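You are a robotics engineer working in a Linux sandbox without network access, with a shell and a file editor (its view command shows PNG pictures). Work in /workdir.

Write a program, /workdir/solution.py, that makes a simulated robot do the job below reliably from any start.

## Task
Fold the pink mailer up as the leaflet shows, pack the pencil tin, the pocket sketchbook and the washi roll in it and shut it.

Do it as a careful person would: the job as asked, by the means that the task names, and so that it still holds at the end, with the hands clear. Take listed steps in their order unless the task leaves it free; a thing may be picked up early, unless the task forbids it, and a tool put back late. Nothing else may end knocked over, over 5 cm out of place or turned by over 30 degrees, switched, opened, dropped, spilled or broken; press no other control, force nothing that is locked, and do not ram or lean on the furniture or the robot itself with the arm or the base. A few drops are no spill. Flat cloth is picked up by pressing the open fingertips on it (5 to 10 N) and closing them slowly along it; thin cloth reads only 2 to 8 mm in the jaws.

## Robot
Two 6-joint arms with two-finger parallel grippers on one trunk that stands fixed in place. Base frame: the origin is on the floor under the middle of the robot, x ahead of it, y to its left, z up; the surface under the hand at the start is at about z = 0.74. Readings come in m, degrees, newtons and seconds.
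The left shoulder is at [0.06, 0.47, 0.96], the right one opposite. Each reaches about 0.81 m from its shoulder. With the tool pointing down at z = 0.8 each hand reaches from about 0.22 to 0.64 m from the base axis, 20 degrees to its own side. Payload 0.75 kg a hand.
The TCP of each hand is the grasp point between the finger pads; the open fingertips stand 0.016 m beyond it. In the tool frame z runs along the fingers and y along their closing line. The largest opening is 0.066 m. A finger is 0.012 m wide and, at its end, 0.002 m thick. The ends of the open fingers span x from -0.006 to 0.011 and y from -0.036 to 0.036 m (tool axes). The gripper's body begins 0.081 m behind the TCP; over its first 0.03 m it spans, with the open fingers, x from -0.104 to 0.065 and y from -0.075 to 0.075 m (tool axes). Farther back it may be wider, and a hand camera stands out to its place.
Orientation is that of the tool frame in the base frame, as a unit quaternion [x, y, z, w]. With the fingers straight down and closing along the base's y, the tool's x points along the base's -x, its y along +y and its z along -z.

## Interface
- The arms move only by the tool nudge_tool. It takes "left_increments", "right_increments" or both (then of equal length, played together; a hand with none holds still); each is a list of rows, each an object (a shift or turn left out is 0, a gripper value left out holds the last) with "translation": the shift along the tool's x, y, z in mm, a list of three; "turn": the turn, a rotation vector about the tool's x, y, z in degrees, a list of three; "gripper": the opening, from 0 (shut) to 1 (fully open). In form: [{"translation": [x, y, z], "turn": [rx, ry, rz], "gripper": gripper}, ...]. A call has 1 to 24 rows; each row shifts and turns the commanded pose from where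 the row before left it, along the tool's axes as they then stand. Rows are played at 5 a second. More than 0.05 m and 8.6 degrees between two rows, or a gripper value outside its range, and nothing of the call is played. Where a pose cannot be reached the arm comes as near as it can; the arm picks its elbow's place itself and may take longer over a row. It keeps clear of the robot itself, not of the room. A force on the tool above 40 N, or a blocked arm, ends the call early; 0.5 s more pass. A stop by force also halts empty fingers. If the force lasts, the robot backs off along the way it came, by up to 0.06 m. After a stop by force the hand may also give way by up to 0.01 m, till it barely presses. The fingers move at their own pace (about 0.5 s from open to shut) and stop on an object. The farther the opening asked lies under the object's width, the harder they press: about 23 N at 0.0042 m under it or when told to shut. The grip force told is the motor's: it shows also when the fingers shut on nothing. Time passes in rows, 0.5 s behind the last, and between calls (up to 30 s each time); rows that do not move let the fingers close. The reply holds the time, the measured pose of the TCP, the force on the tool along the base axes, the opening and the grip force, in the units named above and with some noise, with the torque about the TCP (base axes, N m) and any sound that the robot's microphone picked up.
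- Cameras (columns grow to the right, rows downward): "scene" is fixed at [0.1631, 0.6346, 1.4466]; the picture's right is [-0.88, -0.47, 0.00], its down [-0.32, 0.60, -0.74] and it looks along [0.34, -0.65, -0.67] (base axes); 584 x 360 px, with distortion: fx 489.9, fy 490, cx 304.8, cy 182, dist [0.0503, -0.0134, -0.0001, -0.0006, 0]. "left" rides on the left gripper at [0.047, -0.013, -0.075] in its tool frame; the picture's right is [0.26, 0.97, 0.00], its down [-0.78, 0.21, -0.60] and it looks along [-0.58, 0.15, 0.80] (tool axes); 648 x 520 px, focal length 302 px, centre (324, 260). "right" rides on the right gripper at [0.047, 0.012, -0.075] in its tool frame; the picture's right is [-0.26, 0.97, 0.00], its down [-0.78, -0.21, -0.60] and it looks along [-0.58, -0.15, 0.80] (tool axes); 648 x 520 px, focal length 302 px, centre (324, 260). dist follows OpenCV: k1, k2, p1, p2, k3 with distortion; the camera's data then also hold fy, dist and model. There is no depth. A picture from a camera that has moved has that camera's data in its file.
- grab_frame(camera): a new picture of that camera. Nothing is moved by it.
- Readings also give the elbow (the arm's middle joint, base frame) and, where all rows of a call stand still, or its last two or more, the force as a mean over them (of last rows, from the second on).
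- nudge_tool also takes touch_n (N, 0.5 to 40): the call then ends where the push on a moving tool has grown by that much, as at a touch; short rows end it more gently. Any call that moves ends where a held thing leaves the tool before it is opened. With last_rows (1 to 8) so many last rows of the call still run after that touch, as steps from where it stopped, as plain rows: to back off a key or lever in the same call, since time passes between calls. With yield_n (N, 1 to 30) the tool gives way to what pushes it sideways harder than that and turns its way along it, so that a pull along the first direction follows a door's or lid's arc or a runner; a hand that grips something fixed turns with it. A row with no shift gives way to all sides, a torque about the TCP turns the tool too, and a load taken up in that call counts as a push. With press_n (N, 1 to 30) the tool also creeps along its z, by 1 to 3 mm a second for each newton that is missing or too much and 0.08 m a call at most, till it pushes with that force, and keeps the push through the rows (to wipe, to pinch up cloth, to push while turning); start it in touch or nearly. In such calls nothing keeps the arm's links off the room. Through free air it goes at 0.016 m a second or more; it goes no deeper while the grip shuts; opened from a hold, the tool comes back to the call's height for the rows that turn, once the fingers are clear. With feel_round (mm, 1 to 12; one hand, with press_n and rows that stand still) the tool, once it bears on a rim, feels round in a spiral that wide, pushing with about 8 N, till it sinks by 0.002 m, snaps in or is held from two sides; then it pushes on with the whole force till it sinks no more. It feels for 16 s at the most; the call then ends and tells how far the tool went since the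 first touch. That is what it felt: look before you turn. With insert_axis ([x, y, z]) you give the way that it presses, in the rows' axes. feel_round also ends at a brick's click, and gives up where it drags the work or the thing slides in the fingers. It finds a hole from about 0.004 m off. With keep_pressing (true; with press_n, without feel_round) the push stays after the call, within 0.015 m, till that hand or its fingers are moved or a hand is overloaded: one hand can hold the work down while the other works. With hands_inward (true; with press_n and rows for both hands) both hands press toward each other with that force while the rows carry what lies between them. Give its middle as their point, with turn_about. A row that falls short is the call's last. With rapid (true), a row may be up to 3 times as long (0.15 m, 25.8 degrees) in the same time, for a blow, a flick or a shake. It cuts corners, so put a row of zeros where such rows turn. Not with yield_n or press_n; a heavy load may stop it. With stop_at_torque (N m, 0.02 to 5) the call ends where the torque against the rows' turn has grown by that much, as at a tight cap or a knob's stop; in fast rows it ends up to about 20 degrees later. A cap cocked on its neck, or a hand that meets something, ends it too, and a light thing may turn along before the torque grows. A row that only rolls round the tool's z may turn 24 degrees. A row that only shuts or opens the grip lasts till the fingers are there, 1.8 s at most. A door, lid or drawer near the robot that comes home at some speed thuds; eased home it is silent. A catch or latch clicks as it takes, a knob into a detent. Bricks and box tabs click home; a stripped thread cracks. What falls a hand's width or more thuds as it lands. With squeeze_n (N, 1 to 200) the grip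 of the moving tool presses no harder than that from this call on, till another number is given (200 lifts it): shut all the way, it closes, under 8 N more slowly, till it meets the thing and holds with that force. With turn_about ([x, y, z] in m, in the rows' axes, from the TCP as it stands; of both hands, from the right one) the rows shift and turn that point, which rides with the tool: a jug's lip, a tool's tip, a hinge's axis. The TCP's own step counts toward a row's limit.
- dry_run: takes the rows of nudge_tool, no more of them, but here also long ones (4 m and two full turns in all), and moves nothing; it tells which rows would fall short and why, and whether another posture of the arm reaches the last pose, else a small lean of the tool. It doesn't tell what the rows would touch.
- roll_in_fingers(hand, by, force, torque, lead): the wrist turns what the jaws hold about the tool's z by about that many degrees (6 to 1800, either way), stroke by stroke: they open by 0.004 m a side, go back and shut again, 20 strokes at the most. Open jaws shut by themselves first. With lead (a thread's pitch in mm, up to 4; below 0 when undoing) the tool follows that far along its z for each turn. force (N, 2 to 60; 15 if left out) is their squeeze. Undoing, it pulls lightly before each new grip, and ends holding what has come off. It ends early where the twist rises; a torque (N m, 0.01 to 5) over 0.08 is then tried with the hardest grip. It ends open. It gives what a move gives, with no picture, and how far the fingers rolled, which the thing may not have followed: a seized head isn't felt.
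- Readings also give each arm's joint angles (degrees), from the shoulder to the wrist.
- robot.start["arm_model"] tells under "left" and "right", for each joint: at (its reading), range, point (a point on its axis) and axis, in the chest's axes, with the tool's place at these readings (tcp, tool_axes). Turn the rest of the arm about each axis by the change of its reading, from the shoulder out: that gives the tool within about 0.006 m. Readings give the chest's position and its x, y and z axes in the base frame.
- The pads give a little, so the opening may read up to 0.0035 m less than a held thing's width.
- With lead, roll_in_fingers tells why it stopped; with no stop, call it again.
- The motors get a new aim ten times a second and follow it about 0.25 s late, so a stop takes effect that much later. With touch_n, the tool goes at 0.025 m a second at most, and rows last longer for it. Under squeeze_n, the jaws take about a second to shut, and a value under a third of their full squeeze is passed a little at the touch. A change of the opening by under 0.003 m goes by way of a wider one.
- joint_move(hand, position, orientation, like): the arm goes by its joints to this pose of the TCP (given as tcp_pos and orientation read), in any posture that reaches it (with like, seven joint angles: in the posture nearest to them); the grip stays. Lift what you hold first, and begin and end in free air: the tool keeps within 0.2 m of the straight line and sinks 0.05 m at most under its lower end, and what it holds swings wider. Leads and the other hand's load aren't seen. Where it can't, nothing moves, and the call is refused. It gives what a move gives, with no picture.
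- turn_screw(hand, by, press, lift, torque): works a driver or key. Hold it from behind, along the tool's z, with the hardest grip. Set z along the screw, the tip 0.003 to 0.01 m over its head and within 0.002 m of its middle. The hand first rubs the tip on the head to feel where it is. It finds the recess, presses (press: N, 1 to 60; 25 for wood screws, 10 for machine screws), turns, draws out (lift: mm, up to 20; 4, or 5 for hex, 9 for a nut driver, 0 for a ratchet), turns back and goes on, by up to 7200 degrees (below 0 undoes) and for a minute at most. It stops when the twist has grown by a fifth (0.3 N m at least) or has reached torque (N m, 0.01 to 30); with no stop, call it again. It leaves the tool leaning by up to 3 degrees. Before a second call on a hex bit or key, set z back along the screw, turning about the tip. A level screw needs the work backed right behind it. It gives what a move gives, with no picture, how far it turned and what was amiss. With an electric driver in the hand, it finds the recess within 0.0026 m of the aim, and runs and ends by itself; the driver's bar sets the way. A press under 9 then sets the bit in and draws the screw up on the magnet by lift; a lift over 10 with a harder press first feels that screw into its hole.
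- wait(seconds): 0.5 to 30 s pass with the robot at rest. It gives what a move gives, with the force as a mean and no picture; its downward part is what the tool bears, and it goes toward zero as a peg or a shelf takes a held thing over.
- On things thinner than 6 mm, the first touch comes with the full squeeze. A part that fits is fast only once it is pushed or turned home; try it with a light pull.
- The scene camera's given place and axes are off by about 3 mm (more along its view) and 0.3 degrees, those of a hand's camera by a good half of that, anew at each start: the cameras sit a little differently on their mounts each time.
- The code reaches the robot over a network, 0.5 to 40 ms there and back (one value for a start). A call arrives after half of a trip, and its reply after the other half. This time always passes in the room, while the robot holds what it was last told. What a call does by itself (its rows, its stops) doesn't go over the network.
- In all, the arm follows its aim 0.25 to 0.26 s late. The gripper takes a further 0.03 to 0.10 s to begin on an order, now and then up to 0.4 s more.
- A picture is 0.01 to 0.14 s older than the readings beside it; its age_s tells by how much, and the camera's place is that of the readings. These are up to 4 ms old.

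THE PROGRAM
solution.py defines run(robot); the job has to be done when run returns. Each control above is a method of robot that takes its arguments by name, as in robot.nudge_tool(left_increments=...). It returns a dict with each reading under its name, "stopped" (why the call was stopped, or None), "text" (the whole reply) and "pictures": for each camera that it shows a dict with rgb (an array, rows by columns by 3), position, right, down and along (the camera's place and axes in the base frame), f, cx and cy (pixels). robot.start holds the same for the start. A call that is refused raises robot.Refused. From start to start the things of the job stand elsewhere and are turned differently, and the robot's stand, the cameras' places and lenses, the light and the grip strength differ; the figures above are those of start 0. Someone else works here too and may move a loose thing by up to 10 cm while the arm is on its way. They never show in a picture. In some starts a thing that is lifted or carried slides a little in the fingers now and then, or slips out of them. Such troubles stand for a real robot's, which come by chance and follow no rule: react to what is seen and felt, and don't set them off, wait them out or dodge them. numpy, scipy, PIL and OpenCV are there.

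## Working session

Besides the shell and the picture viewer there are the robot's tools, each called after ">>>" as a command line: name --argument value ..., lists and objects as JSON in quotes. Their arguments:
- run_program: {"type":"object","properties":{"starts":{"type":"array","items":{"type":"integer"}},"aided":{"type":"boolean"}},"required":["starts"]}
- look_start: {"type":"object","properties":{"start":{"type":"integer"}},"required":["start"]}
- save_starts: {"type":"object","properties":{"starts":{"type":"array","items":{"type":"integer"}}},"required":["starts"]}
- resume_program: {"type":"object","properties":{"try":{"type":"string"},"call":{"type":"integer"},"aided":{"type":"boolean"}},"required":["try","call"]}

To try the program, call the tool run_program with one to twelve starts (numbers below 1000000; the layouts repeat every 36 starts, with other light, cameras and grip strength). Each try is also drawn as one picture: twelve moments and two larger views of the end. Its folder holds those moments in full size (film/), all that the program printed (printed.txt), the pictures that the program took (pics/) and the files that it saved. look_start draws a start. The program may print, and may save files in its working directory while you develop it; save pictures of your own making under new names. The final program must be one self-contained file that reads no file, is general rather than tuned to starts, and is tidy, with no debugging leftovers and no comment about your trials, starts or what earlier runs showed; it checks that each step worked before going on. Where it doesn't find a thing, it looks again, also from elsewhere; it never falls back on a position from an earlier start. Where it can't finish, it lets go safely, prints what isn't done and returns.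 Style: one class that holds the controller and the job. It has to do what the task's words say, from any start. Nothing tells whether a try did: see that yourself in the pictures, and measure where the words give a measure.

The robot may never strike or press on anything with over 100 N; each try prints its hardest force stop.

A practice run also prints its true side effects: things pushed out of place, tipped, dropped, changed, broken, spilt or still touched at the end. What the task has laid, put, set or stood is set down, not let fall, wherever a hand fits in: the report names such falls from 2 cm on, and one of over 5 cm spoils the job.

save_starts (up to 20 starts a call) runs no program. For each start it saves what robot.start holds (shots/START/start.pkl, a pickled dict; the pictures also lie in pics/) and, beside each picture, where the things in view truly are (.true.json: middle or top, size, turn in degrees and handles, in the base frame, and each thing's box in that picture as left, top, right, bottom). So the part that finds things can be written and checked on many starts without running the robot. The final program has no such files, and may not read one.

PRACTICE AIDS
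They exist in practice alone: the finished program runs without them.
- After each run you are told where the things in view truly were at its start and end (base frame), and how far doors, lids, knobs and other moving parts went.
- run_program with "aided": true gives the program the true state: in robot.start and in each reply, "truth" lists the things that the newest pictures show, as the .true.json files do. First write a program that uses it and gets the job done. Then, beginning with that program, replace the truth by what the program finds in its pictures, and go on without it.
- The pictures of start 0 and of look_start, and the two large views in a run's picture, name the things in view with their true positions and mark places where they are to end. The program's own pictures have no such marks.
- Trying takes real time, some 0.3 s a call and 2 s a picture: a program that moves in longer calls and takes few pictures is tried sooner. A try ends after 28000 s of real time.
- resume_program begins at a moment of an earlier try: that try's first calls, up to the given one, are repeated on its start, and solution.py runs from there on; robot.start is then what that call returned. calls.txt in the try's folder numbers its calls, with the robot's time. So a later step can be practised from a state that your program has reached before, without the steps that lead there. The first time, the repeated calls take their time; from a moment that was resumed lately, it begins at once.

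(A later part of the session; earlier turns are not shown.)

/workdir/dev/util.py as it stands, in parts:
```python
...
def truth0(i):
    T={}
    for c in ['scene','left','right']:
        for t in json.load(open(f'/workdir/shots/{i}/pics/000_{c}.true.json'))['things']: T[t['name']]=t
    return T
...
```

```bash
cd /workdir; cat dev/lib.py; cat dev/model.py; cat dev/util.py
```

```text
import sys, time, pickle, os, json, numpy as np
sys.path.insert(0,'/workdir/dev')
from scipy.spatial.transform import Rotation as Rot
from kin import *
from util import camT, proj, pose2, tf
import model as MD
np.set_printoptions(precision=2,suppress=True,linewidth=200)
def rv(R): return Rot.from_matrix(R).as_rotvec()
def ex(v): return Rot.from_rotvec(v).as_matrix()
inv=np.linalg.inv
rad=np.radians
def unit(v): v=np.array(v,float); return v/np.linalg.norm(v)
DOWN=np.diag([-1.,1,-1])
HANDS=('left','right')
def grav(h,q):
    ax,pts,Rs,T=chain(h,q)
    ms=[(1,.79,pts[1]+Rs[1]@[.0207,0,.2265]),(2,.32,pts[2]+Rs[2]@[.106,0,0]),(3,.41,pts[2]+Rs[3]@[.251,.0068,0]),(4,.115,pts[3]+Rs[4]@[.047,0,.01]),(5,.7,pts[3]+Rs[5]@[.10,0,.01])]
    t=np.zeros(6)
    for k,m,p in ms: t[:k+1]+=(np.cross(p-pts[:k+1],[0,0,-9.81*m])*ax[:k+1]).sum(1)
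    return t
def between(A,B,t): return mk(A[:3,:3]@ex(rv(A[:3,:3].T@B[:3,:3])*t),A[:3,3]+(B[:3,3]-A[:3,3])*t)
class Bot:
    def __init__(s,robot,resume=None):
        s.r=robot; s.o=robot.start; s.log=[]; s.trace=[]; s.f=open('out.txt','w',buffering=1)
        s.cmd={h:s.read(h) for h in HANDS}
        s.n=0; s.dq={h:np.zeros(6) for h in HANDS}; s.mount={h:np.eye(4) for h in HANDS}; s.views=[]
        s.grip={h:1. for h in HANDS}
        if resume:
            s.__dict__.update(pickle.load(open(f'/workdir/runs/{resume[0]}/state{resume[1]}.pkl','rb')))
    def say(s,*a): print(s.n,*a,file=s.f)
    def mark(s,name=''):
        pickle.dump({k:v for k,v in s.__dict__.items() if k not in('r','o','log','trace','f')},open(f'state{s.n}.pkl','wb')); s.say('MARK',name)
    def read(s,h): return mk(Rot.from_quat(s.o[h+'_orientation']).as_matrix(),s.o[h+'_tcp_pos'])
    def q(s,h): return six(s.o[h+'_joint angles'])
    def pose(s,h):
        q=s.q(h); return fk(h,q+s.dq[h])@inv(fk(h,q))@s.read(h)
    def send(s,paths,grips={},**kw):
        n=max(len(p) for p in paths.values())
        for i in range(0,n,24):
            a={}
            for h,P in paths.items():
                rows=[]
                for k in range(i,min(n,i+24)):
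                    T=P[min(k,len(P)-1)];D=inv(s.cmd[h])@T;s.cmd[h]=T
                    r={'translation':(D[:3,3]*1000).tolist(),'turn':np.degrees(rv(D[:3,:3])).tolist()}
                    if grips.get(h) is not None: r['gripper']=s.grip[h]=float(grips[h])
                    rows.append(r)
                a[h+'_increments']=rows
            s.o=s.r.nudge_tool(**a,**kw); s.n+=1
            s.trace.append({'n':s.n,'o':{k:v for k,v in s.o.items() if k not in('pictures','truth')},'cmd':dict(s.cmd),'paths':{h:P[i:i+24] for h,P in paths.items()}})
            for l in s.o['text'].split('\n'):
                if ':' not in l[:22] and 'joints allow' not in l or 'sound' in l or 'heard' in l: s.say('NOTE',l[:200])
            if s.o['stopped']: s.say('STOP',s.o['stopped']); raise RuntimeError('stopped '+s.o['stopped'])
    def jpath(s,h,T):
        q0=ik(h,s.cmd[h]);q1=ik(h,T)
        n=1
        while True:
            P=[s.cmd[h]]+[fk(h,q0+(q1-q0)*(i+1)/n) for i in range(n)]
            if all(np.linalg.norm(a[:3,3]-b[:3,3])<.045 and np.linalg.norm(rv(a[:3,:3].T@b[:3,:3]))<rad(8.3) for a,b in zip(P,P[1:])): return P[1:]
            n+=1
    def pic(s,c):
        o=s.r.grab_frame(camera=c); s.n+=1
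        s.truth={t['name'].replace('pink mailer ',''):t for t in o.get('truth',[])}
        rec={'n':s.n,'cam':c,'pic':o['pictures'][c],'o':{k:v for k,v in s.o.items() if k not in('pictures','text','truth')},'truth':s.truth,'cmd':dict(s.cmd),'pose':{h:s.pose(h) for h in HANDS}}
        s.log.append(rec)
        return o['pictures'][c]
    def campose(s,h,p,q=None,dq=None,mount=None):
        q=s.q(h) if q is None else q
        return fk(h,q+(s.dq[h] if dq is None else dq))@inv(fk(h,q))@camT(p)@(s.mount[h] if mount is None else mount)
    def view(s,h):
        p=s.pic(h);T,i=MD.fit_flat(p,s.campose(h,p),s.M)
        if i['n']>50 and i['n']>.8*i['ok']:
            C=inv(i['H'])*.25+np.diag(np.r_[[.0002]*3,[.0005]*3]**2)
            s.views.append(dict(h=h,q=s.q(h),p={k:v for k,v in p.items() if k!='rgb'},T=T,M=s.M.copy(),W=np.linalg.cholesky(inv(C)).T))
        s.say('view',h,i['n'],i['ok'],i['rms'])
        s.solve()
    def solve(s):
        sig=np.r_[np.tile(np.r_[1.2,.3,.3,2,2,2,[1.2,1.2,2],[.17]*3],2),2,2,1.]
        def un(x): return {h:(x[k*12:k*12+6],mk(ex(rad(x[k*12+9:k*12+12])),x[k*12+6:k*12+9]/1000)) for k,h in enumerate(HANDS)},s.M0@pose2(x[24]/1000,x[25]/1000,x[26],0)
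        def f(x):
            A,M=un(x);out=[x/sig]
            for v in s.views:
                T=v['M']@inv(M)@s.campose(v['h'],v['p'],v['q'],*A[v['h']])
                out.append(v['W']@np.r_[v['T'][:3,3]-T[:3,3],rv(v['T'][:3,:3]@T[:3,:3].T)])
            return np.concatenate(out)
        x=np.zeros(27)
        for k in range(3):
            r=f(x);J=np.array([(f(x+1e-4*e)-r)/1e-4 for e in np.eye(27)]).T;x=x-np.linalg.lstsq(J,r,rcond=None)[0]
        A,s.M=un(x);s.x=x;s.chi=(f(x)**2).sum()
        for h in HANDS: s.dq[h],s.mount[h]=A[h]
    def calibrate(s):
        tr={t['name']:t for t in s.r.start['truth']}
        m=tr['pink mailer']; s.M0=s.M=pose2(*m['centre'][:2],m['yaw'])
        for h in HANDS[::-1]:
            other='left' if h=='right' else 'right'
            sg=1 if other=='left' else -1
            s.send({other:s.jpath(other,mk(DOWN,[0.33,0.36*sg,1.0]))})
            Tc=inv(mk(Rot.from_quat(s.r.start[h+'_orientation']).as_matrix(),s.r.start[h+'_tcp_pos']))@camT(s.r.start['pictures'][h])
            for yaw,pit,rol,dist,tg in((0,25,0,.3,(0,.05)),(70,20,20,.24,(0,0)),(20,0,-25,.2,(0,.1)),(-60,35,0,.22,(0,.1)),(-30,20,35,.17,(0,0))):
                R=rz(rad(yaw*sg))@ry(rad(pit))@rx(rad(rol*sg))@DOWN
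                d=unit((R@Tc[:3,:3])@[0,-0.25,1])
                T=mk(R,tf(s.M,[*tg,0])-d*dist-R@Tc[:3,3]);q=ik(h,T)
                if q is None or (q<LIM[:,0]+5).any() or (q>LIM[:,1]-5).any() or q[4]<15: s.say('skip',q);continue
                P=s.jpath(h,T);s.send({h:P+P[-1:]});s.view(h)
        s.say('calib',s.x[:12],s.x[12:24],s.x[24:],s.chi)
    def save(s): pickle.dump(s.log,open('log.pkl','wb'));pickle.dump(s.trace,open('trace.pkl','wb'))

import warnings; warnings.simplefilter('ignore')
BAND=np.array([.22,.82,.47,.2,.28,.25]); KP=np.array([1.15,4.6,4.0,.9,1.1,.2])
TIP=np.array([.004,0,.016])
def jac(h,q,p=None):
    ax,pts,Rs,T=chain(h,q); return np.r_[np.cross(ax,(T[:3,3] if p is None else p)-pts).T,ax.T]
def aim(z,y):
    z=unit(z);y=unit(np.array(y,float)-z*np.dot(y,z));return np.stack([np.cross(y,z),y,z],1)
def tilt(az,t):
    """pointing direction: t degrees off straight down, heading az"""
    return np.array([np.sin(rad(t))*np.cos(rad(az)),np.sin(rad(t))*np.sin(rad(az)),-np.cos(rad(t))])
class Bot2(Bot):
    def __init__(s,robot,resume=None):
        s.dirn={h:np.zeros(6) for h in HANDS}; s.bias={h:np.array([0,.17,-.07,0,0,0]) for h in HANDS}; s.goal={}; s.force={h:np.zeros(3) for h in HANDS}
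        super().__init__(robot,resume)
        for h in HANDS: s.goal.setdefault(h,s.pose(h))
    def at(s,p,R,finger=0,gap=.066):
        R=s.M[:3,:3]@R
        return mk(R,tf(s.M,np.array(p,float)/1000)-R@(TIP+[0,finger*gap/2,0]))
    def tip(s,h,finger=0,T=None):
        T=s.pose(h) if T is None else T
        return tf(inv(s.M)@T,TIP+[0,finger*s.o[h+'_finger_gap']/2,0])*1000
    def dense(s,h,keys,speed):
        """keys: [(T,F)] -> rows"""
        out=[];A=s.goal[h];FA=s.force[h];qa=ik(h,A)
        for B,FB in keys:
            qb=ik(h,B)
            if qb is None or (qb<LIM[:,0]+2).any() or (qb>LIM[:,1]-2).any(): raise RuntimeError(f'unreachable {h} {qb} {B[:3,3]}')
            n=int(max(1,np.ceil(max(np.linalg.norm(B[:3,3]-A[:3,3])/(speed*.2),np.linalg.norm(rv(A[:3,:3].T@B[:3,:3]))/rad(6),np.abs(qb-qa).max()/9)-1e-6)))
            out+=[(between(A,B,(i+1)/n),FA+(FB-FA)*(i+1)/n) for i in range(n)];A,FA,qa=B,FB,qb
        return out
    def command(s,h,T,F):
        q=ik(h,T)
        if q is None: raise RuntimeError(f'unreachable {h} {T[:3,3]}')
        s.dirn[h]=np.clip(s.dirn[h]+(q-ik(h,s.goal[h]))/.12,-1,1)
        s.goal[h]=T;s.force[h]=F
        return fk(h,q-s.dq[h]-s.bias[h]+BAND*s.dirn[h]+jac(h,q,tf(T,TIP))[:3].T@F/KP)
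    def move(s,speed=.12,grips={},hold=0,**keys):
        paths={}
        for h,K in keys.items():
            K=K if isinstance(K,list) else [K]
            K=[(k[0],s.M[:3,:3]@np.array(k[1],float)) if isinstance(k,tuple) else (k,np.zeros(3)) for k in K]
            P=[];last=s.cmd[h]
            for T,F in s.dense(h,K,speed):
                C=s.command(h,T,F)
                n=int(np.ceil(max(np.linalg.norm(C[:3,3]-last[:3,3])/.048,np.linalg.norm(rv(last[:3,:3].T@C[:3,:3]))/rad(8.4),1e-6)))
                P+=[between(last,C,(i+1)/n) for i in range(n)];last=C
            paths[h]=P+P[-1:]*hold
        s.send(paths,grips)
    def travel(s,h,T,grip=None,hold=1):
        q0=ik(h,s.goal[h]);q1=ik(h,T)
        if q1 is None: raise RuntimeError(f'unreachable {h} {T[:3,3]}')
        n=1
        while True:
            P=[fk(h,q0+(q1-q0)*i/n) for i in range(n+1)]
            if np.abs(q1-q0).max()/n<8.9 and all(np.linalg.norm(a[:3,3]-b[:3,3])<.034 and np.linalg.norm(rv(a[:3,:3].T@b[:3,:3]))<rad(5.9) for a,b in zip(P,P[1:])): break
            n+=1
        s.move(.175,{h:grip},hold,**{h:P[1:]})
    def err(s,h): return ik(h,s.pose(h))-ik(h,s.goal[h])
    def settle(s,h,tol=.8,n=4):
        for k in range(n):
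            d=s.tip(h)-s.tip(h,T=s.goal[h])
            if np.linalg.norm(d)<tol: break
            e=s.err(h);big=np.abs(e)>np.array([.06,.06,.08,.15,.15,.3])
            same=s.dirn[h]*-np.sign(e)>.9
            s.bias[h]=np.clip(s.bias[h]+np.where(big&same,e*.9,0),-1,1)
            s.dirn[h]=np.where(big,-np.sign(e),s.dirn[h])
            s.send({h:[s.command(h,s.goal[h],s.force[h])]})
        s.say('settle',h,k,s.tip(h)-s.tip(h,T=s.goal[h]),'bias',s.bias[h])
    def show(s,h,name=''):
        s.say(name,h,'tip',s.tip(h),'err',s.tip(h)-s.tip(h,T=s.goal[h]),'F',s.M[:3,:3].T@np.array(s.o[h+'_force']),'gap',s.o[h+'_finger_gap'])
    def angles(s,c='scene',name=''):
        s.pic(c)
        m=s.truth.get('pink mailer')
        ab=lambda k:''.join(w[0] for w in k.split()).upper()
        s.say(name,'ANG',{ab(k):round(t['now']) for k,t in s.truth.items() if 'now' in t and abs(t['now'])>.6},'box',m and (tf(inv(s.M),m['centre'])*1000,round(m['yaw']-np.degrees(np.arctan2(s.M[1,0],s.M[0,0])),1),m['tilt']))
    def calibrate(s):
        tr={t['name']:t for t in s.r.start['truth']}
        m=tr['pink mailer']; s.M0=s.M=pose2(*m['centre'][:2],m['yaw'])
        for h in HANDS[::-1]:
            other='left' if h=='right' else 'right'
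            sg=1 if other=='left' else -1
            s.travel(other,mk(DOWN,[0.33,0.36*sg,1.0]))
            Tc=inv(mk(Rot.from_quat(s.r.start[h+'_orientation']).as_matrix(),s.r.start[h+'_tcp_pos']))@camT(s.r.start['pictures'][h])
            az=np.degrees(np.arctan2(*(s.M[:2,3]-SH[h][:2])[::-1]))
            for yaw,daz,tl,dist in((0,0,20,.28),(80,40,30,.22),(0,-60,35,.2),(-80,0,15,.26)):
                R=aim(tilt(az+daz*sg,tl),rz(rad(az+yaw*sg))@[0,1,0])
                d=unit((R@Tc[:3,:3])@[0,-0.3,1])
                T=mk(R,tf(s.M,[0,.04,0])-d*dist-R@Tc[:3,3]);q=ik(h,T)
                if q is None or (q<LIM[:,0]+5).any() or (q>LIM[:,1]-5).any() or q[4]<15 or q[2]<35 or T[0,3]>.5 or T[0,3]<.2: s.say('skip',q);continue
                s.travel(h,T,hold=2);s.view(h);s.goal[h]=fk(h,ik(h,s.cmd[h])+s.dq[h]+s.bias[h]-BAND*s.dirn[h])
        s.say('calib',s.x[:12],s.x[12:24],s.x[24:],s.chi)
    def locate(s,h):
        p=s.pic(h);C=s.campose(h,p);T,i=MD.fit_flat(p,C,s.M)
        ok=i['inl'];P=np.c_[i['P'],i['z']][ok]/1000
        # planar pose from back-projected fitted points
        uv=MD.pr(p,T,tf(s.M,P));d=np.c_[(uv-[p['cx'],p['cy']])/p['f'],np.ones(len(uv))]@C[:3,:3].T
        W=C[:3,3]+d*((.743-C[2,3])/d[:,2])[:,None];w=(1/np.linalg.norm(W-C[:3,3],axis=1)**4)[:,None];w/=w.sum()
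        a=P[:,:2]-(w*P[:,:2]).sum(0);c=W[:,:2]-(w*W[:,:2]).sum(0)
        yaw=np.arctan2((w[:,0]*(a[:,0]*c[:,1]-a[:,1]*c[:,0])).sum(),(w*a*c).sum());t=(w*W[:,:2]).sum(0)-rz(yaw)[:2,:2]@(w*P[:,:2]).sum(0)
        M=pose2(*t,np.degrees(yaw));D=inv(s.M)@M;s.say('locate',i['n'],i['ok'],D[:2,3]*1000,np.degrees(np.arctan2(D[1,0],D[0,0])).round(2));s.M=M
    def best(s,h,p,z,y):
        """of the two rolls, the one easier on the wrist; returns R and sign"""
        o=[]
        for f in(1,-1):
            R=aim(z,np.array(y)*f);q=ik(h,s.at(p,R))
            o.append((999 if q is None else abs(q[5]),f,R))
        o.sort(key=lambda a:a[0]);return o[0][2],o[0][1]
from box import *
class Bot3(Bot2):
    def wait(s,t): s.o=s.r.wait(seconds=t);s.n+=1
    def up(s,h,d=.06,grip=None):
        T=s.goal[h].copy();T[2,3]=s.pose(h)[2,3]+d;s.move(.1,{h:grip},**{h:T})
    def hold(s,h,p,az,tl,y,F=15):
        R,f=s.best(h,[*p,40],tilt(az,tl),y)
        s.travel(h,s.at([*p,110],R),0)
        s.move(**{h:s.at([*p,12],R)});s.settle(h)
        s.move(.03,**{h:[s.at([*p,4.5],R),(s.at([*p,4],R),[0,0,-F])]},hold=1);s.show(h,'hold')
    def truthM(s,c='scene'):
        s.pic(c);m=s.truth['pink mailer'];s.M=pose2(*m['centre'][:2],m['yaw'])
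    def ang(s,c,n):
        s.pic(c)
        for k,t in s.truth.items():
            if ''.join(w[0] for w in k.split()).upper()==n and 'now' in t: return t['now']

def guarded(f):
    def run(robot):
        import traceback
        box=[]
        try: f(robot,box)
        except Exception: box[0].say(traceback.format_exc()[-700:]);box[0].mark('crash')
        finally: box[0].save()
    return run
import coll as CO
class Bot4(Bot3):
    def __init__(s,robot,resume=None):
        s.band={h:BAND.copy() for h in HANDS}
        super().__init__(robot,resume)
    def command(s,h,T,F):
        q=ik(h,T)
        if q is None: raise RuntimeError(f'unreachable {h} {T[:3,3]}')
        s.dirn[h]=np.clip(s.dirn[h]+(q-ik(h,s.goal[h]))/.12,-1,1)
        s.goal[h]=T;s.force[h]=F
        return fk(h,q-s.dq[h]-s.bias[h]+s.band[h]*s.dirn[h]+jac(h,q,tf(T,TIP))[:3].T@F/KP)
    def settle(s,h,tol=1.,n=4,w=(1,1,1)):
        """position only, by the first three joints"""
        for k in range(n+1):
            d=(s.tip(h,T=s.goal[h])-s.tip(h))*w
            if np.linalg.norm(d)<tol or k==n: break
            q=ik(h,s.goal[h]);J=jac(h,q,tf(s.goal[h],TIP))[:3,:3]
            e=np.degrees(np.linalg.solve(J,s.M[:3,:3]@d/1000))
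            for j in range(3):
                if np.linalg.norm(J[:,j])*rad(abs(e[j]))<.0005: continue
                back=1-s.dirn[h][j]*np.sign(e[j])
                s.dirn[h][j]=np.clip(s.dirn[h][j]+np.sign(e[j])*min(back,1.5),-1,1)
                if back<.6: s.bias[h][j]=np.clip(s.bias[h][j]-e[j]*.9,-1.5,1.5)
            s.send({h:[s.command(h,s.goal[h],s.force[h])]})
        s.say('settle',h,k,-d,'bias',s.bias[h][:3])
    def box(s,h,T=None): return CO.mm(inv(s.M)@(s.goal[h] if T is None else T))
    def near(s,A=None):
        g={h:round(s.o[h+'_finger_gap']*1000) for h in HANDS};T={h:s.box(h,s.pose(h)) for h in HANDS}
        s.say('near',round(CO.hands(T['left'],g['left'],T['right'],g['right'])),*([CO.against(T[h],g[h],A,3) for h in HANDS] if A is not None else []))
    def A(s): return {''.join(w[0] for w in k.split()).upper():t['now'] for k,t in s.truth.items() if 'now' in t}
    def hold(s,h,p,az,tl,y,F=12,high=110):
        R=aim(tilt(az,tl),y)
        s.travel(h,s.at([*p,high],R),0)
        s.move(**{h:s.at([*p,12],R)});s.settle(h,2,2,(1,1,0))
        s.move(.03,**{h:[s.at([*p,4.5],R),(s.at([*p,4.5],R),[0,0,-F])]});s.show(h,'hold')
    def flip(s,h,panel,e,tl=8,N=4,top=30,D=8,high=40,gap=3,steps=1):
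        """e: point of the free edge"""
        _,c,d,_=PAN[panel];d=np.array([*d,0.]);e=np.array([*e,0.]);az=np.degrees(np.arctan2(-d[1],-d[0]));Z=np.array([0,0,1.])
        R,f=s.best(h,e+Z*40,tilt(az,tl),d)
        s.travel(h,s.at(e+d*gap+Z*high,R,f),1)
        s.move(**{h:s.at(e+d*gap+Z*6,R,f)});s.settle(h,1.2,3,(1,1,0))
        s.move(.03,**{h:[s.at(e+d*gap,R,f),(s.at(e+d*gap,R,f),-D*Z)]});t0=s.tip(h,f);z0=min(t0[2],0)
        o=HANDS[h=='left'];Fo=s.M[:3,:3].T@s.force[o]*Z
        s.move(.02,**{h:[(s.at(e+Z*z0,R,f),-N*d/2-Z*3),(s.at(e+Z*z0,R,f),-N*d-Z)],o:[(s.goal[o],Fo),(s.goal[o],Fo+d*N*.6)]},hold=1);t1=s.tip(h,f)
        r=(e-[*c,0])@d;K=[]
        for a in np.linspace(0,top,11)[1:]:
            u=d*np.cos(rad(a))+Z*np.sin(rad(a));K.append((s.at(e-d*r+u*r+Z*t0[2],R,f),-N*u))
        s.say('flip',t0,t1)
        for k in range(steps):
            s.move(.03,**{h:K[k*10//steps:(k+1)*10//steps]});s.say(s.tip(h,f),'F',s.res(h),s.tip(o));s.angles(h)
        s.move(**{o:(s.goal[o],Fo)})
        return R,f
    def res(s,h):
        """tool force from the joint residuals"""
        q=ik(h,s.read(h));e=ik(h,s.cmd[h])-q+s.bias[h]-s.band[h]*s.dirn[h]
        return s.M[:3,:3].T@np.linalg.solve(jac(h,q,tf(fk(h,q),TIP))[:3,:3].T,(e*KP)[:3])
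import numpy as np, cv2
from scipy.spatial.transform import Rotation as Rot
from kin import mk
def ex(v): return Rot.from_rotvec(v).as_matrix()
def rv(R): return Rot.from_matrix(R).as_rotvec()
TH=3.0
def mirror(P): return [(-x,y) for x,y in P]
HALF=[(0,-104),(5,-105.4),(8.7,-109),(10,-114.3),(80,-114.3),(80,-112.4),(102.7,-110.7),(127.1,-96.3),(127.1,-58),(123,-54.5),
      None,(126,-53),(146.4,-53),(146.4,-48.5),(153,-48.7),(214,-45.9),(214,45.9),(153,48.7),(146.4,48.5),(146.4,53),(126,53),
      None,(123,54.5),(127.1,58),(127.1,96.3),(102.7,110.7),(84,112.2),None,(84,119.3),(97.3,126.6),(112.4,140.7),(125.8,159),(125.8,188.3),(72,207.7),(72,214.4),(67.3,214.4),(67.3,252),(64.4,261),(57.7,267.3),(49,270.5),(0,270.5)]
def samples(step=5):
    P=[];D=[]
    for a,b in zip(HALF[:-1],HALF[1:]):
        if a is None or b is None: continue
        a=np.array(a,float);b=np.array(b,float);L=np.linalg.norm(b-a)
        if L<8: continue
        n=int(max(1,(L-3)//step))
        for t in np.linspace(2.5/L,1-2.5/L,n) if n>1 else [.5]:
            p=a+(b-a)*t;d=(b-a)/L;nn=np.array([d[1],-d[0]])
            if p[0]>214 and abs(p[1])<11: continue
            P+= [p,p*[-1,1]];D+=[nn,nn*[-1,1]]
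    return np.array(P),np.array(D)
def pink(rgb):
    f=rgb.astype(np.float32)
    return (f[...,0]-f[...,1])/(f[...,0]+f[...,1]+30)
def pr(p,T,X):
    Y=(X-T[:3,3])@T[:3,:3]
    z=np.maximum(Y[...,2],1e-3)
    return np.stack([p['f']*Y[...,0]/z+p['cx'],p['f']*Y[...,1]/z+p['cy']],-1)
def samp(im,uv): return cv2.remap(im,(uv[...,0]-PO).astype(np.float32),(uv[...,1]-PO).astype(np.float32),cv2.INTER_LINEAR,borderMode=cv2.BORDER_CONSTANT,borderValue=np.nan)
PO=0.5
def fit_flat(p,T0,M,dbg=None,ranges=(30,20,12,6,4,3,3)):
    """camera pose T (world) from flat blank at M"""
    P,N=samples()
    f=p['rgb'].astype(np.float32); ch=f[...,0]-f[...,1]; lum=f.max(2)
    T=T0.copy()
    for R in ranges:
        camM=(T[:3,3]-M[:3,3])@M[:3,:3]*1000
        face=((camM[:2]-P)*N).sum(1)>0
        z=np.full(len(P),TH)
        X=np.c_[P,z]/1000@M[:3,:3].T+M[:3,3]
        Tg=np.c_[-N[:,1],N[:,0],0*z]@M[:3,:3].T
        uv=pr(p,T,X);t=pr(p,T,X+Tg*1e-3)-uv;t/=np.linalg.norm(t,axis=1)[:,None]+1e-9
        n=np.c_[t[:,1],-t[:,0]];o=pr(p,T,X+np.c_[N,0*z]@M[:3,:3].T*1e-3)-uv;n*=np.sign((n*o).sum(1))[:,None]
        s=np.arange(-R-3,R+3.01,.5)
        G=uv[:,None]+n[:,None]*s[None,:,None]
        c=np.mean([samp(ch,G+t[:,None]*k) for k in(-1.5,0,1.5)],0);l=samp(lum,G)
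        g=(c[:,:-6]-c[:,6:]); lo=np.minimum(l[:,:-6],np.nanmax([l[:,6:],samp(lum,G[:,6:]+n[:,None]*5)],0)); sc=s[3:-3]
        g=np.where(np.isfinite(g)&(lo>np.nanpercentile(lum,80)*0.3),g,0)
        k=(g*(1-.3*np.abs(sc)/R)).argmax(1);ii=np.arange(len(k))
        ref=np.percentile(g[ii,k],80);ok=(g[ii,k]>.5*ref)&(k>2)&(k<len(sc)-3)
        g1=np.nan_to_num(c[:,:-1]-c[:,1:]);s1=s[:-1]+.25
        w=np.clip(g1,0,None)**2*(np.abs(s1[None]-sc[k][:,None])<2)
        d=(w*s1).sum(1)/(w.sum(1)+1e-9)
        tgt=uv+n*d[:,None]
        for it in range(4):
            u=pr(p,T,X);r=((tgt-u)*n).sum(1)
            J=np.zeros((len(X),6))
            for j in range(6):
                e=np.zeros(6);e[j]=1e-5;T2=mk(ex(e[3:])@T[:3,:3],T[:3,3]+e[:3]);J[:,j]=((pr(p,T2,X)-u)*n).sum(1)/1e-5
            w=ok/(1+(r/max(R/6,.4))**2)**(1 if R>6 else 2)
            e0=np.r_[T0[:3,3]-T[:3,3],rv(T0[:3,:3]@T[:3,:3].T)];W=np.diag(1/np.r_[[.02]*3,[.06]*3]**2)*max(R/4,.5)**2
            H=J.T@(J*w[:,None])
            e=np.linalg.solve(H+W,J.T@(w*r)+W@e0)
            T=mk(ex(e[3:])@T[:3,:3],T[:3,3]+e[:3])
    inl=ok&(np.abs(r)<1)
    if dbg is not None:
        im=cv2.resize(p['rgb'][:,:,::-1],None,fx=2,fy=2)
        for a,b in zip(pr(p,T,X),inl):
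            if np.abs(a).max()<2000: cv2.circle(im,tuple((a*2).astype(int)),2,(0,255,0) if b else (0,0,255),-1)
        dbg.append(im)
    return T,dict(n=int(inl.sum()),ok=int(ok.sum()),rms=float(np.sqrt(np.mean(r[inl]**2))) if inl.any() else 9,H=H,r=r,inl=inl,okm=ok,P=P,N=N,tgt=tgt,z=z)
import json, numpy as np, cv2, glob
from scipy.spatial.transform import Rotation as Rot
np.set_printoptions(precision=4,suppress=True,linewidth=200)
def loadpic(path):
    d=json.load(open(path[:-4]+'.json'))
    for k in('position','right','down','along','dist'):
        if k in d: d[k]=np.array(d[k],float)
    d['rgb']=cv2.imread(path)[:,:,::-1].copy()
    return d
def camT(p):
    R=np.stack([p['right'],p['down'],p['along']],1); u,_,v=np.linalg.svd(R)
    T=np.eye(4);T[:3,:3]=u@v;T[:3,3]=p['position'];return T
def proj(p,X,T=None):
    T=camT(p) if T is None else T
    Y=(np.asarray(X)-T[:3,3])@T[:3,:3]
    x=Y[...,0]/Y[...,2];y=Y[...,1]/Y[...,2]
    if 'dist' in p:
        k1,k2,p1,p2,k3=p['dist'];r=x*x+y*y;g=1+k1*r+k2*r*r+k3*r**3
        x,y=x*g+2*p1*x*y+p2*(r+2*x*x),y*g+p1*(r+2*y*y)+2*p2*x*y
    return np.stack([p['f']*x+p['cx'],p.get('fy',p['f'])*y+p['cy']],-1)
def truth0(i):
    T={}
    for c in ['scene','left','right']:
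        for t in json.load(open(f'/workdir/shots/{i}/pics/000_{c}.true.json'))['things']: T[t['name']]=t
    return T
def pose2(x,y,yaw,z=0.74):
    T=np.eye(4);T[:3,:3]=Rot.from_euler('z',yaw,degrees=True).as_matrix();T[:3,3]=[x,y,z];return T
def tf(T,X): return np.asarray(X)@T[:3,:3].T+T[:3,3]
```

View /workdir/start0/pics/000_scene.png

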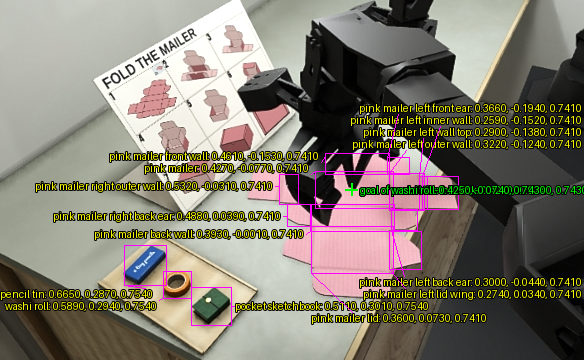

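```bash
cd /workdir; ls shots/29 shots/29/pics; cat shots/29/pics/*scene.true.json | python -c "
import json,sys
d=json.load(sys.stdin)
for t in (d if isinstance(d,list) else d.get('things',d)): print(t)
"; ls runs/022_start29 runs/022_start29/film; ls view
```

```text
shots/29:
pics
start.pkl

shots/29/pics:
000_left.json
000_left.png
000_left.true.json
000_right.json
000_right.png
000_right.true.json
000_scene.json
000_scene.png
000_scene.true.json
{'name': 'pink mailer', 'centre': [0.366, -0.065, 0.741], 'size': [0.166, 0.103, 0.003], 'yaw': -102.0, 'tilt': 0, 'foot_top_z': [0.74, 0.743], 'box': [267, 183, 358, 251]}
{'name': 'pencil tin', 'centre': [0.52, 0.273, 0.754], 'size': [0.072, 0.034, 0.016], 'yaw': -90.0, 'tilt': 0, 'foot_top_z': [0.746, 0.762]}
{'name': 'pink mailer inside', 'top': [0.37, -0.066, 0.743], 'size': [0.122, 0.076], 'yaw': -102.0}
{'name': 'pocket sketchbook', 'centre': [0.367, 0.285, 0.754], 'size': [0.038, 0.05, 0.017], 'yaw': -11.0, 'tilt': 0, 'foot_top_z': [0.746, 0.763]}
{'name': 'washi roll', 'centre': [0.445, 0.279, 0.754], 'size': [0.044, 0.044, 0.016], 'yaw': -95.0, 'tilt': 0, 'foot_top_z': [0.746, 0.762]}
{'name': 'pink mailer front wall', 'centre': [0.286, -0.048, 0.741], 'moves': 'turns', 'axis': [0.21, 0.98, 0.0], 'pivot': [0.316, -0.054, 0.741], 'now': 0.0, 'shut_open': [90.0, 0.0], 'box': [299, 210, 378, 271]}
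{'name': 'pink mailer back wall', 'centre': [0.448, -0.083, 0.741], 'moves': 'turns', 'axis': [-0.21, -0.98, 0.0], 'pivot': [0.417, -0.076, 0.741], 'now': -0.0, 'shut_open': [90.0, 0.0], 'box': [250, 168, 325, 218]}
{'name': 'pink mailer right outer wall', 'centre': [0.342, -0.178, 0.741], 'moves': 'turns', 'axis': [-0.98, 0.21, 0.0], 'pivot': [0.349, -0.147, 0.741], 'now': -0.0, 'shut_open': [90.0, 0.0], 'box': [326, 170, 379, 210]}
{'name': 'pink mailer right front ear', 'centre': [0.265, -0.148, 0.741], 'handles': [[0.265, -0.166, 0.741]], 'moves': 'turns', 'axis': [-0.98, 0.21, 0.0], 'pivot': [0.268, -0.126, 0.741], 'now': -0.0, 'shut_open': [90.0, 0.0], 'box': [358, 202, 388, 228]}
{'name': 'order board', 'centre': [0.445, 0.279, 0.745], 'size': [0.14, 0.24, 0.01], 'yaw': -95.0, 'tilt': 0, 'foot_top_z': [0.74, 0.75], 'box': [148, 247, 236, 344]}
{'name': 'pink mailer left front ear', 'centre': [0.308, 0.052, 0.741], 'handles': [[0.315, 0.068, 0.741]], 'moves': 'turns', 'axis': [0.98, -0.21, 0.0], 'pivot': [0.301, 0.03, 0.741], 'now': -0.0, 'shut_open': [90.0, 0.0], 'box': [282, 251, 319, 278]}
{'name': 'pink mailer left outer wall', 'centre': [0.39, 0.047, 0.741], 'moves': 'turns', 'axis': [0.98, -0.21, 0.0], 'pivot': [0.384, 0.016, 0.741], 'now': -0.0, 'shut_open': [90.0, 0.0], 'box': [241, 219, 297, 269]}
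{'name': 'pink mailer right back ear', 'centre': [0.425, -0.182, 0.741], 'handles': [[0.417, -0.198, 0.741]], 'moves': 'turns', 'axis': [-0.98, 0.21, 0.0], 'pivot': [0.432, -0.161, 0.741], 'now': 0.0, 'shut_open': [90.0, 0.0], 'box': [308, 163, 338, 183]}
{'name': 'pink mailer right wall top', 'centre': [0.335, -0.212, 0.741], 'moves': 'turns', 'axis': [-0.98, 0.21, 0.0], 'pivot': [0.336, -0.208, 0.741], 'now': -0.0, 'shut_open': [90.0, 0.0], 'box': [348, 170, 379, 195]}
{'name': 'pink mailer left back ear', 'centre': [0.468, 0.018, 0.741], 'handles': [[0.467, 0.035, 0.741]], 'moves': 'turns', 'axis': [0.98, -0.21, 0.0], 'pivot': [0.465, -0.005, 0.741], 'now': 0.0, 'shut_open': [90.0, 0.0], 'box': [238, 202, 267, 228]}
{'name': 'pink mailer left wall top', 'centre': [0.398, 0.081, 0.741], 'moves': 'turns', 'axis': [0.98, -0.21, 0.0], 'pivot': [0.397, 0.078, 0.741], 'now': -0.0, 'shut_open': [90.0, 0.0], 'box': [240, 236, 272, 268]}
runs/022_start29:
calls.txt
film
film.png
log.pkl
out.txt
pics
printed.txt
solution.py
state57.pkl
state62.pkl
state67.pkl
state72.pkl
state79.pkl
state83.pkl
state87.pkl
state91.pkl
trace.pkl

runs/022_start29/film:
00_61s.png
01_67s.png
02_79s.png
03_84s.png
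04_91s.png
05_102s.png
06_113s.png
07_150s.png
08_187s.png
09_217s.png
10_264s.png
11_270s.png
a.png
b20.png
b25.png
lay0.png
lay1.png
lay2.png
rect.png
```

View /workdir/view/lay0.png

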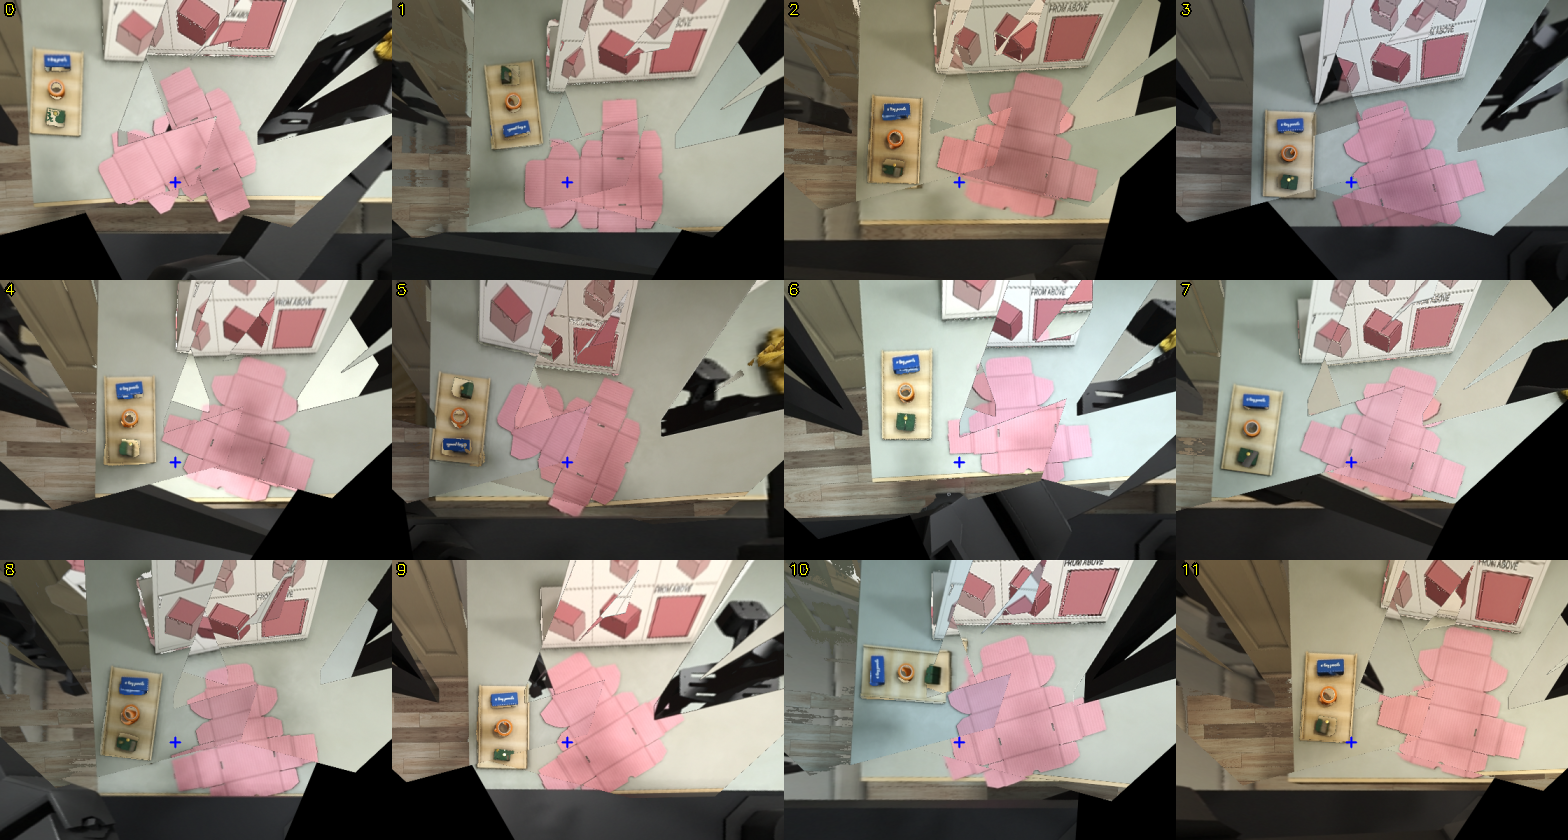

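```bash
cd /workdir; python - <<'E'
import sys; sys.path.insert(0,'dev')
from util import *
for i in range(36):
    t=truth0(i)
    m=t.get('pink mailer'); b=t.get('order board')
    others=[(k,v.get('centre')) for k,v in t.items() if not k.startswith('pink') and k not in('order board','pencil tin','pocket sketchbook','washi roll')]
    print(i,m and (m['centre'][:2],m['yaw']),b and (b['centre'][:2],b['yaw']),others)
E
cat dev/montage.py; cat dev/sheet.py; cat dev/t9.py
```

```text
0 ([0.427, -0.077], 24.0) None []
1 ([0.33, -0.15], 0.0) None []
2 ([0.369, -0.168], -103.0) ([0.443, 0.17], -91.0) []
3 ([0.305, -0.163], -70.0) ([0.406, 0.174], -90.0) []
4 ([0.36, -0.175], -110.0) ([0.442, 0.132], -87.0) []
5 ([0.38, -0.073], -27.0) ([0.45, 0.292], 85.0) []
6 ([0.388, -0.164], -89.0) None []
7 ([0.356, -0.08], -108.0) None []
8 ([0.281, -0.206], -77.0) ([0.395, 0.121], -99.0) []
9 ([0.312, -0.127], -60.0) ([0.372, 0.181], -91.0) []
10 ([0.341, -0.171], -69.0) ([0.52, 0.14], 0.0) []
11 ([0.365, -0.278], -105.0) ([0.452, 0.075], -95.0) []
12 ([0.282, -0.12], -103.0) ([0.419, 0.208], -96.0) []
13 ([0.396, -0.133], -8.0) ([0.431, 0.242], 88.0) []
14 ([0.25, 0.024], -96.0) None []
15 ([0.382, -0.197], -13.0) ([0.559, 0.127], -98.0) []
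16 ([0.319, -0.087], -69.0) ([0.403, 0.213], -94.0) []
17 ([0.393, -0.242], -23.0) None [('mailer leaflet', [0.717, -0.287, 0.873])]
18 ([0.346, -0.083], -115.0) None []
19 ([0.334, -0.223], -118.0) ([0.465, 0.114], -94.0) []
20 ([0.368, -0.08], -75.0) None []
21 ([0.365, -0.23], -89.0) ([0.429, 0.131], -86.0) []
22 ([0.297, -0.231], -93.0) ([0.382, 0.115], -90.0) []
23 ([0.336, -0.058], -105.0) ([0.46, 0.282], -85.0) []
24 ([0.364, -0.157], -98.0) ([0.45, 0.179], 91.0) []
25 ([0.337, -0.049], -84.0) ([0.448, 0.239], -90.0) []
26 ([0.43, -0.2], 0.0) ([0.494, 0.142], 85.0) []
27 ([0.386, -0.171], -79.0) None []
28 ([0.377, 0.011], -45.0) ([0.273, 0.315], 41.0) []
29 ([0.366, -0.065], -102.0) ([0.445, 0.279], -95.0) []
30 ([0.401, -0.107], -120.0) ([0.47, 0.227], -95.0) []
31 ([0.286, -0.097], -115.0) None []
32 ([0.318, -0.171], -95.0) ([0.383, 0.12], -96.0) []
33 ([0.419, -0.182], -94.0) None []
34 ([0.287, -0.213], -117.0) None [('mailer leaflet', [0.688, -0.222, 0.873])]
35 ([0.303, -0.09], -113.0) None []
import sys, cv2, numpy as np
def montage(paths, cols, out, scale=1.0, labels=None):
    ims=[]
    for i,p in enumerate(paths):
        im=cv2.imread(p) if isinstance(p,str) else p.copy()
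        if scale!=1: im=cv2.resize(im,None,fx=scale,fy=scale,interpolation=cv2.INTER_AREA if scale<1 else cv2.INTER_CUBIC)
        lab=labels[i] if labels else (p.split('/')[-1] if isinstance(p,str) else '')
        cv2.putText(im,str(lab),(4,14),0,0.5,(0,0,0),3);cv2.putText(im,str(lab),(4,14),0,0.5,(0,255,255),1)
        ims.append(im)
    h=max(i.shape[0] for i in ims); w=max(i.shape[1] for i in ims)
    rows=(len(ims)+cols-1)//cols
    M=np.zeros((rows*h,cols*w,3),np.uint8)
    for k,im in enumerate(ims):
        r,c=divmod(k,cols); M[r*h:r*h+im.shape[0],c*w:c*w+im.shape[1]]=im
    cv2.imwrite(out,M)
if __name__=='__main__':
    montage(sys.argv[4:],int(sys.argv[2]),sys.argv[1],float(sys.argv[3]))
import sys,glob,cv2,re
sys.path.insert(0,'/workdir/dev')
from montage import montage
# sheet.py RUN cols scale [from [to]] [cam]
run=sorted(glob.glob(f'/workdir/runs/{sys.argv[1]}*'))[-1]
cols=int(sys.argv[2]);sc=float(sys.argv[3]);lo=int(sys.argv[4]) if len(sys.argv)>4 else 1;hi=int(sys.argv[5]) if len(sys.argv)>5 else 99999
cam=sys.argv[6] if len(sys.argv)>6 else ''
fs=sorted(glob.glob(run+'/pics/*.png'),key=lambda f:int(f.split('/')[-1].split('_')[0]))
fs=[f for f in fs if lo<=int(f.split('/')[-1].split('_')[0])<=hi and cam in f.split('/')[-1]]
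montage(fs,cols,'/workdir/view/a.png',sc)
print(len(fs))
import sys; sys.path.insert(0,'/workdir/dev')
from util import *
from montage import montage
import model as MD
ims=[]
S=2.0 # mm per px
xs=np.arange(.85,.05,-S/1000);ys=np.arange(.50,-.62,-S/1000)
X=np.stack(np.meshgrid(xs,ys,indexing='ij')+(np.full((len(xs),len(ys)),.74),),-1)
def px(p): return (int((.5-p[1])*1000/S),int((.85-p[0])*1000/S))
for i in range(36):
    T=truth0(i);m=T.get('pink mailer');t=T.get('order board')
    print(i,m and (m['centre'][:2],m['yaw']),t and (t['centre'][:2],t['yaw']),[k for k in T if 'mailer' not in k and k not in('order board','pencil tin','washi roll','pocket sketchbook')])
    out=np.zeros(X.shape,np.uint8);best=np.zeros(X.shape[:2])
    for c in('scene','left','right'):
        p=loadpic(f'shots/{i}/pics/000_{c}.png');uv=proj(p,X).astype(np.float32)
        z=(X-p['position'])@p['along']
        im=cv2.remap(p['rgb'],uv[...,0],uv[...,1],cv2.INTER_LINEAR);im[z<.05]=0
        v=np.minimum(im.max(2),90)*(1 if c=='scene' else 1.05);k=v>best;out[k]=im[k];best[k]=v[k]
    out=out[:,:,::-1].copy()
    cv2.drawMarker(out,px((.33,0)),(255,0,0),0,14,2)
    ims.append(out)
for k in range(3): montage(ims[k*12:k*12+12],4,f'view/lay{k}.png',.7,[str(j) for j in range(k*12,k*12+12)])
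```

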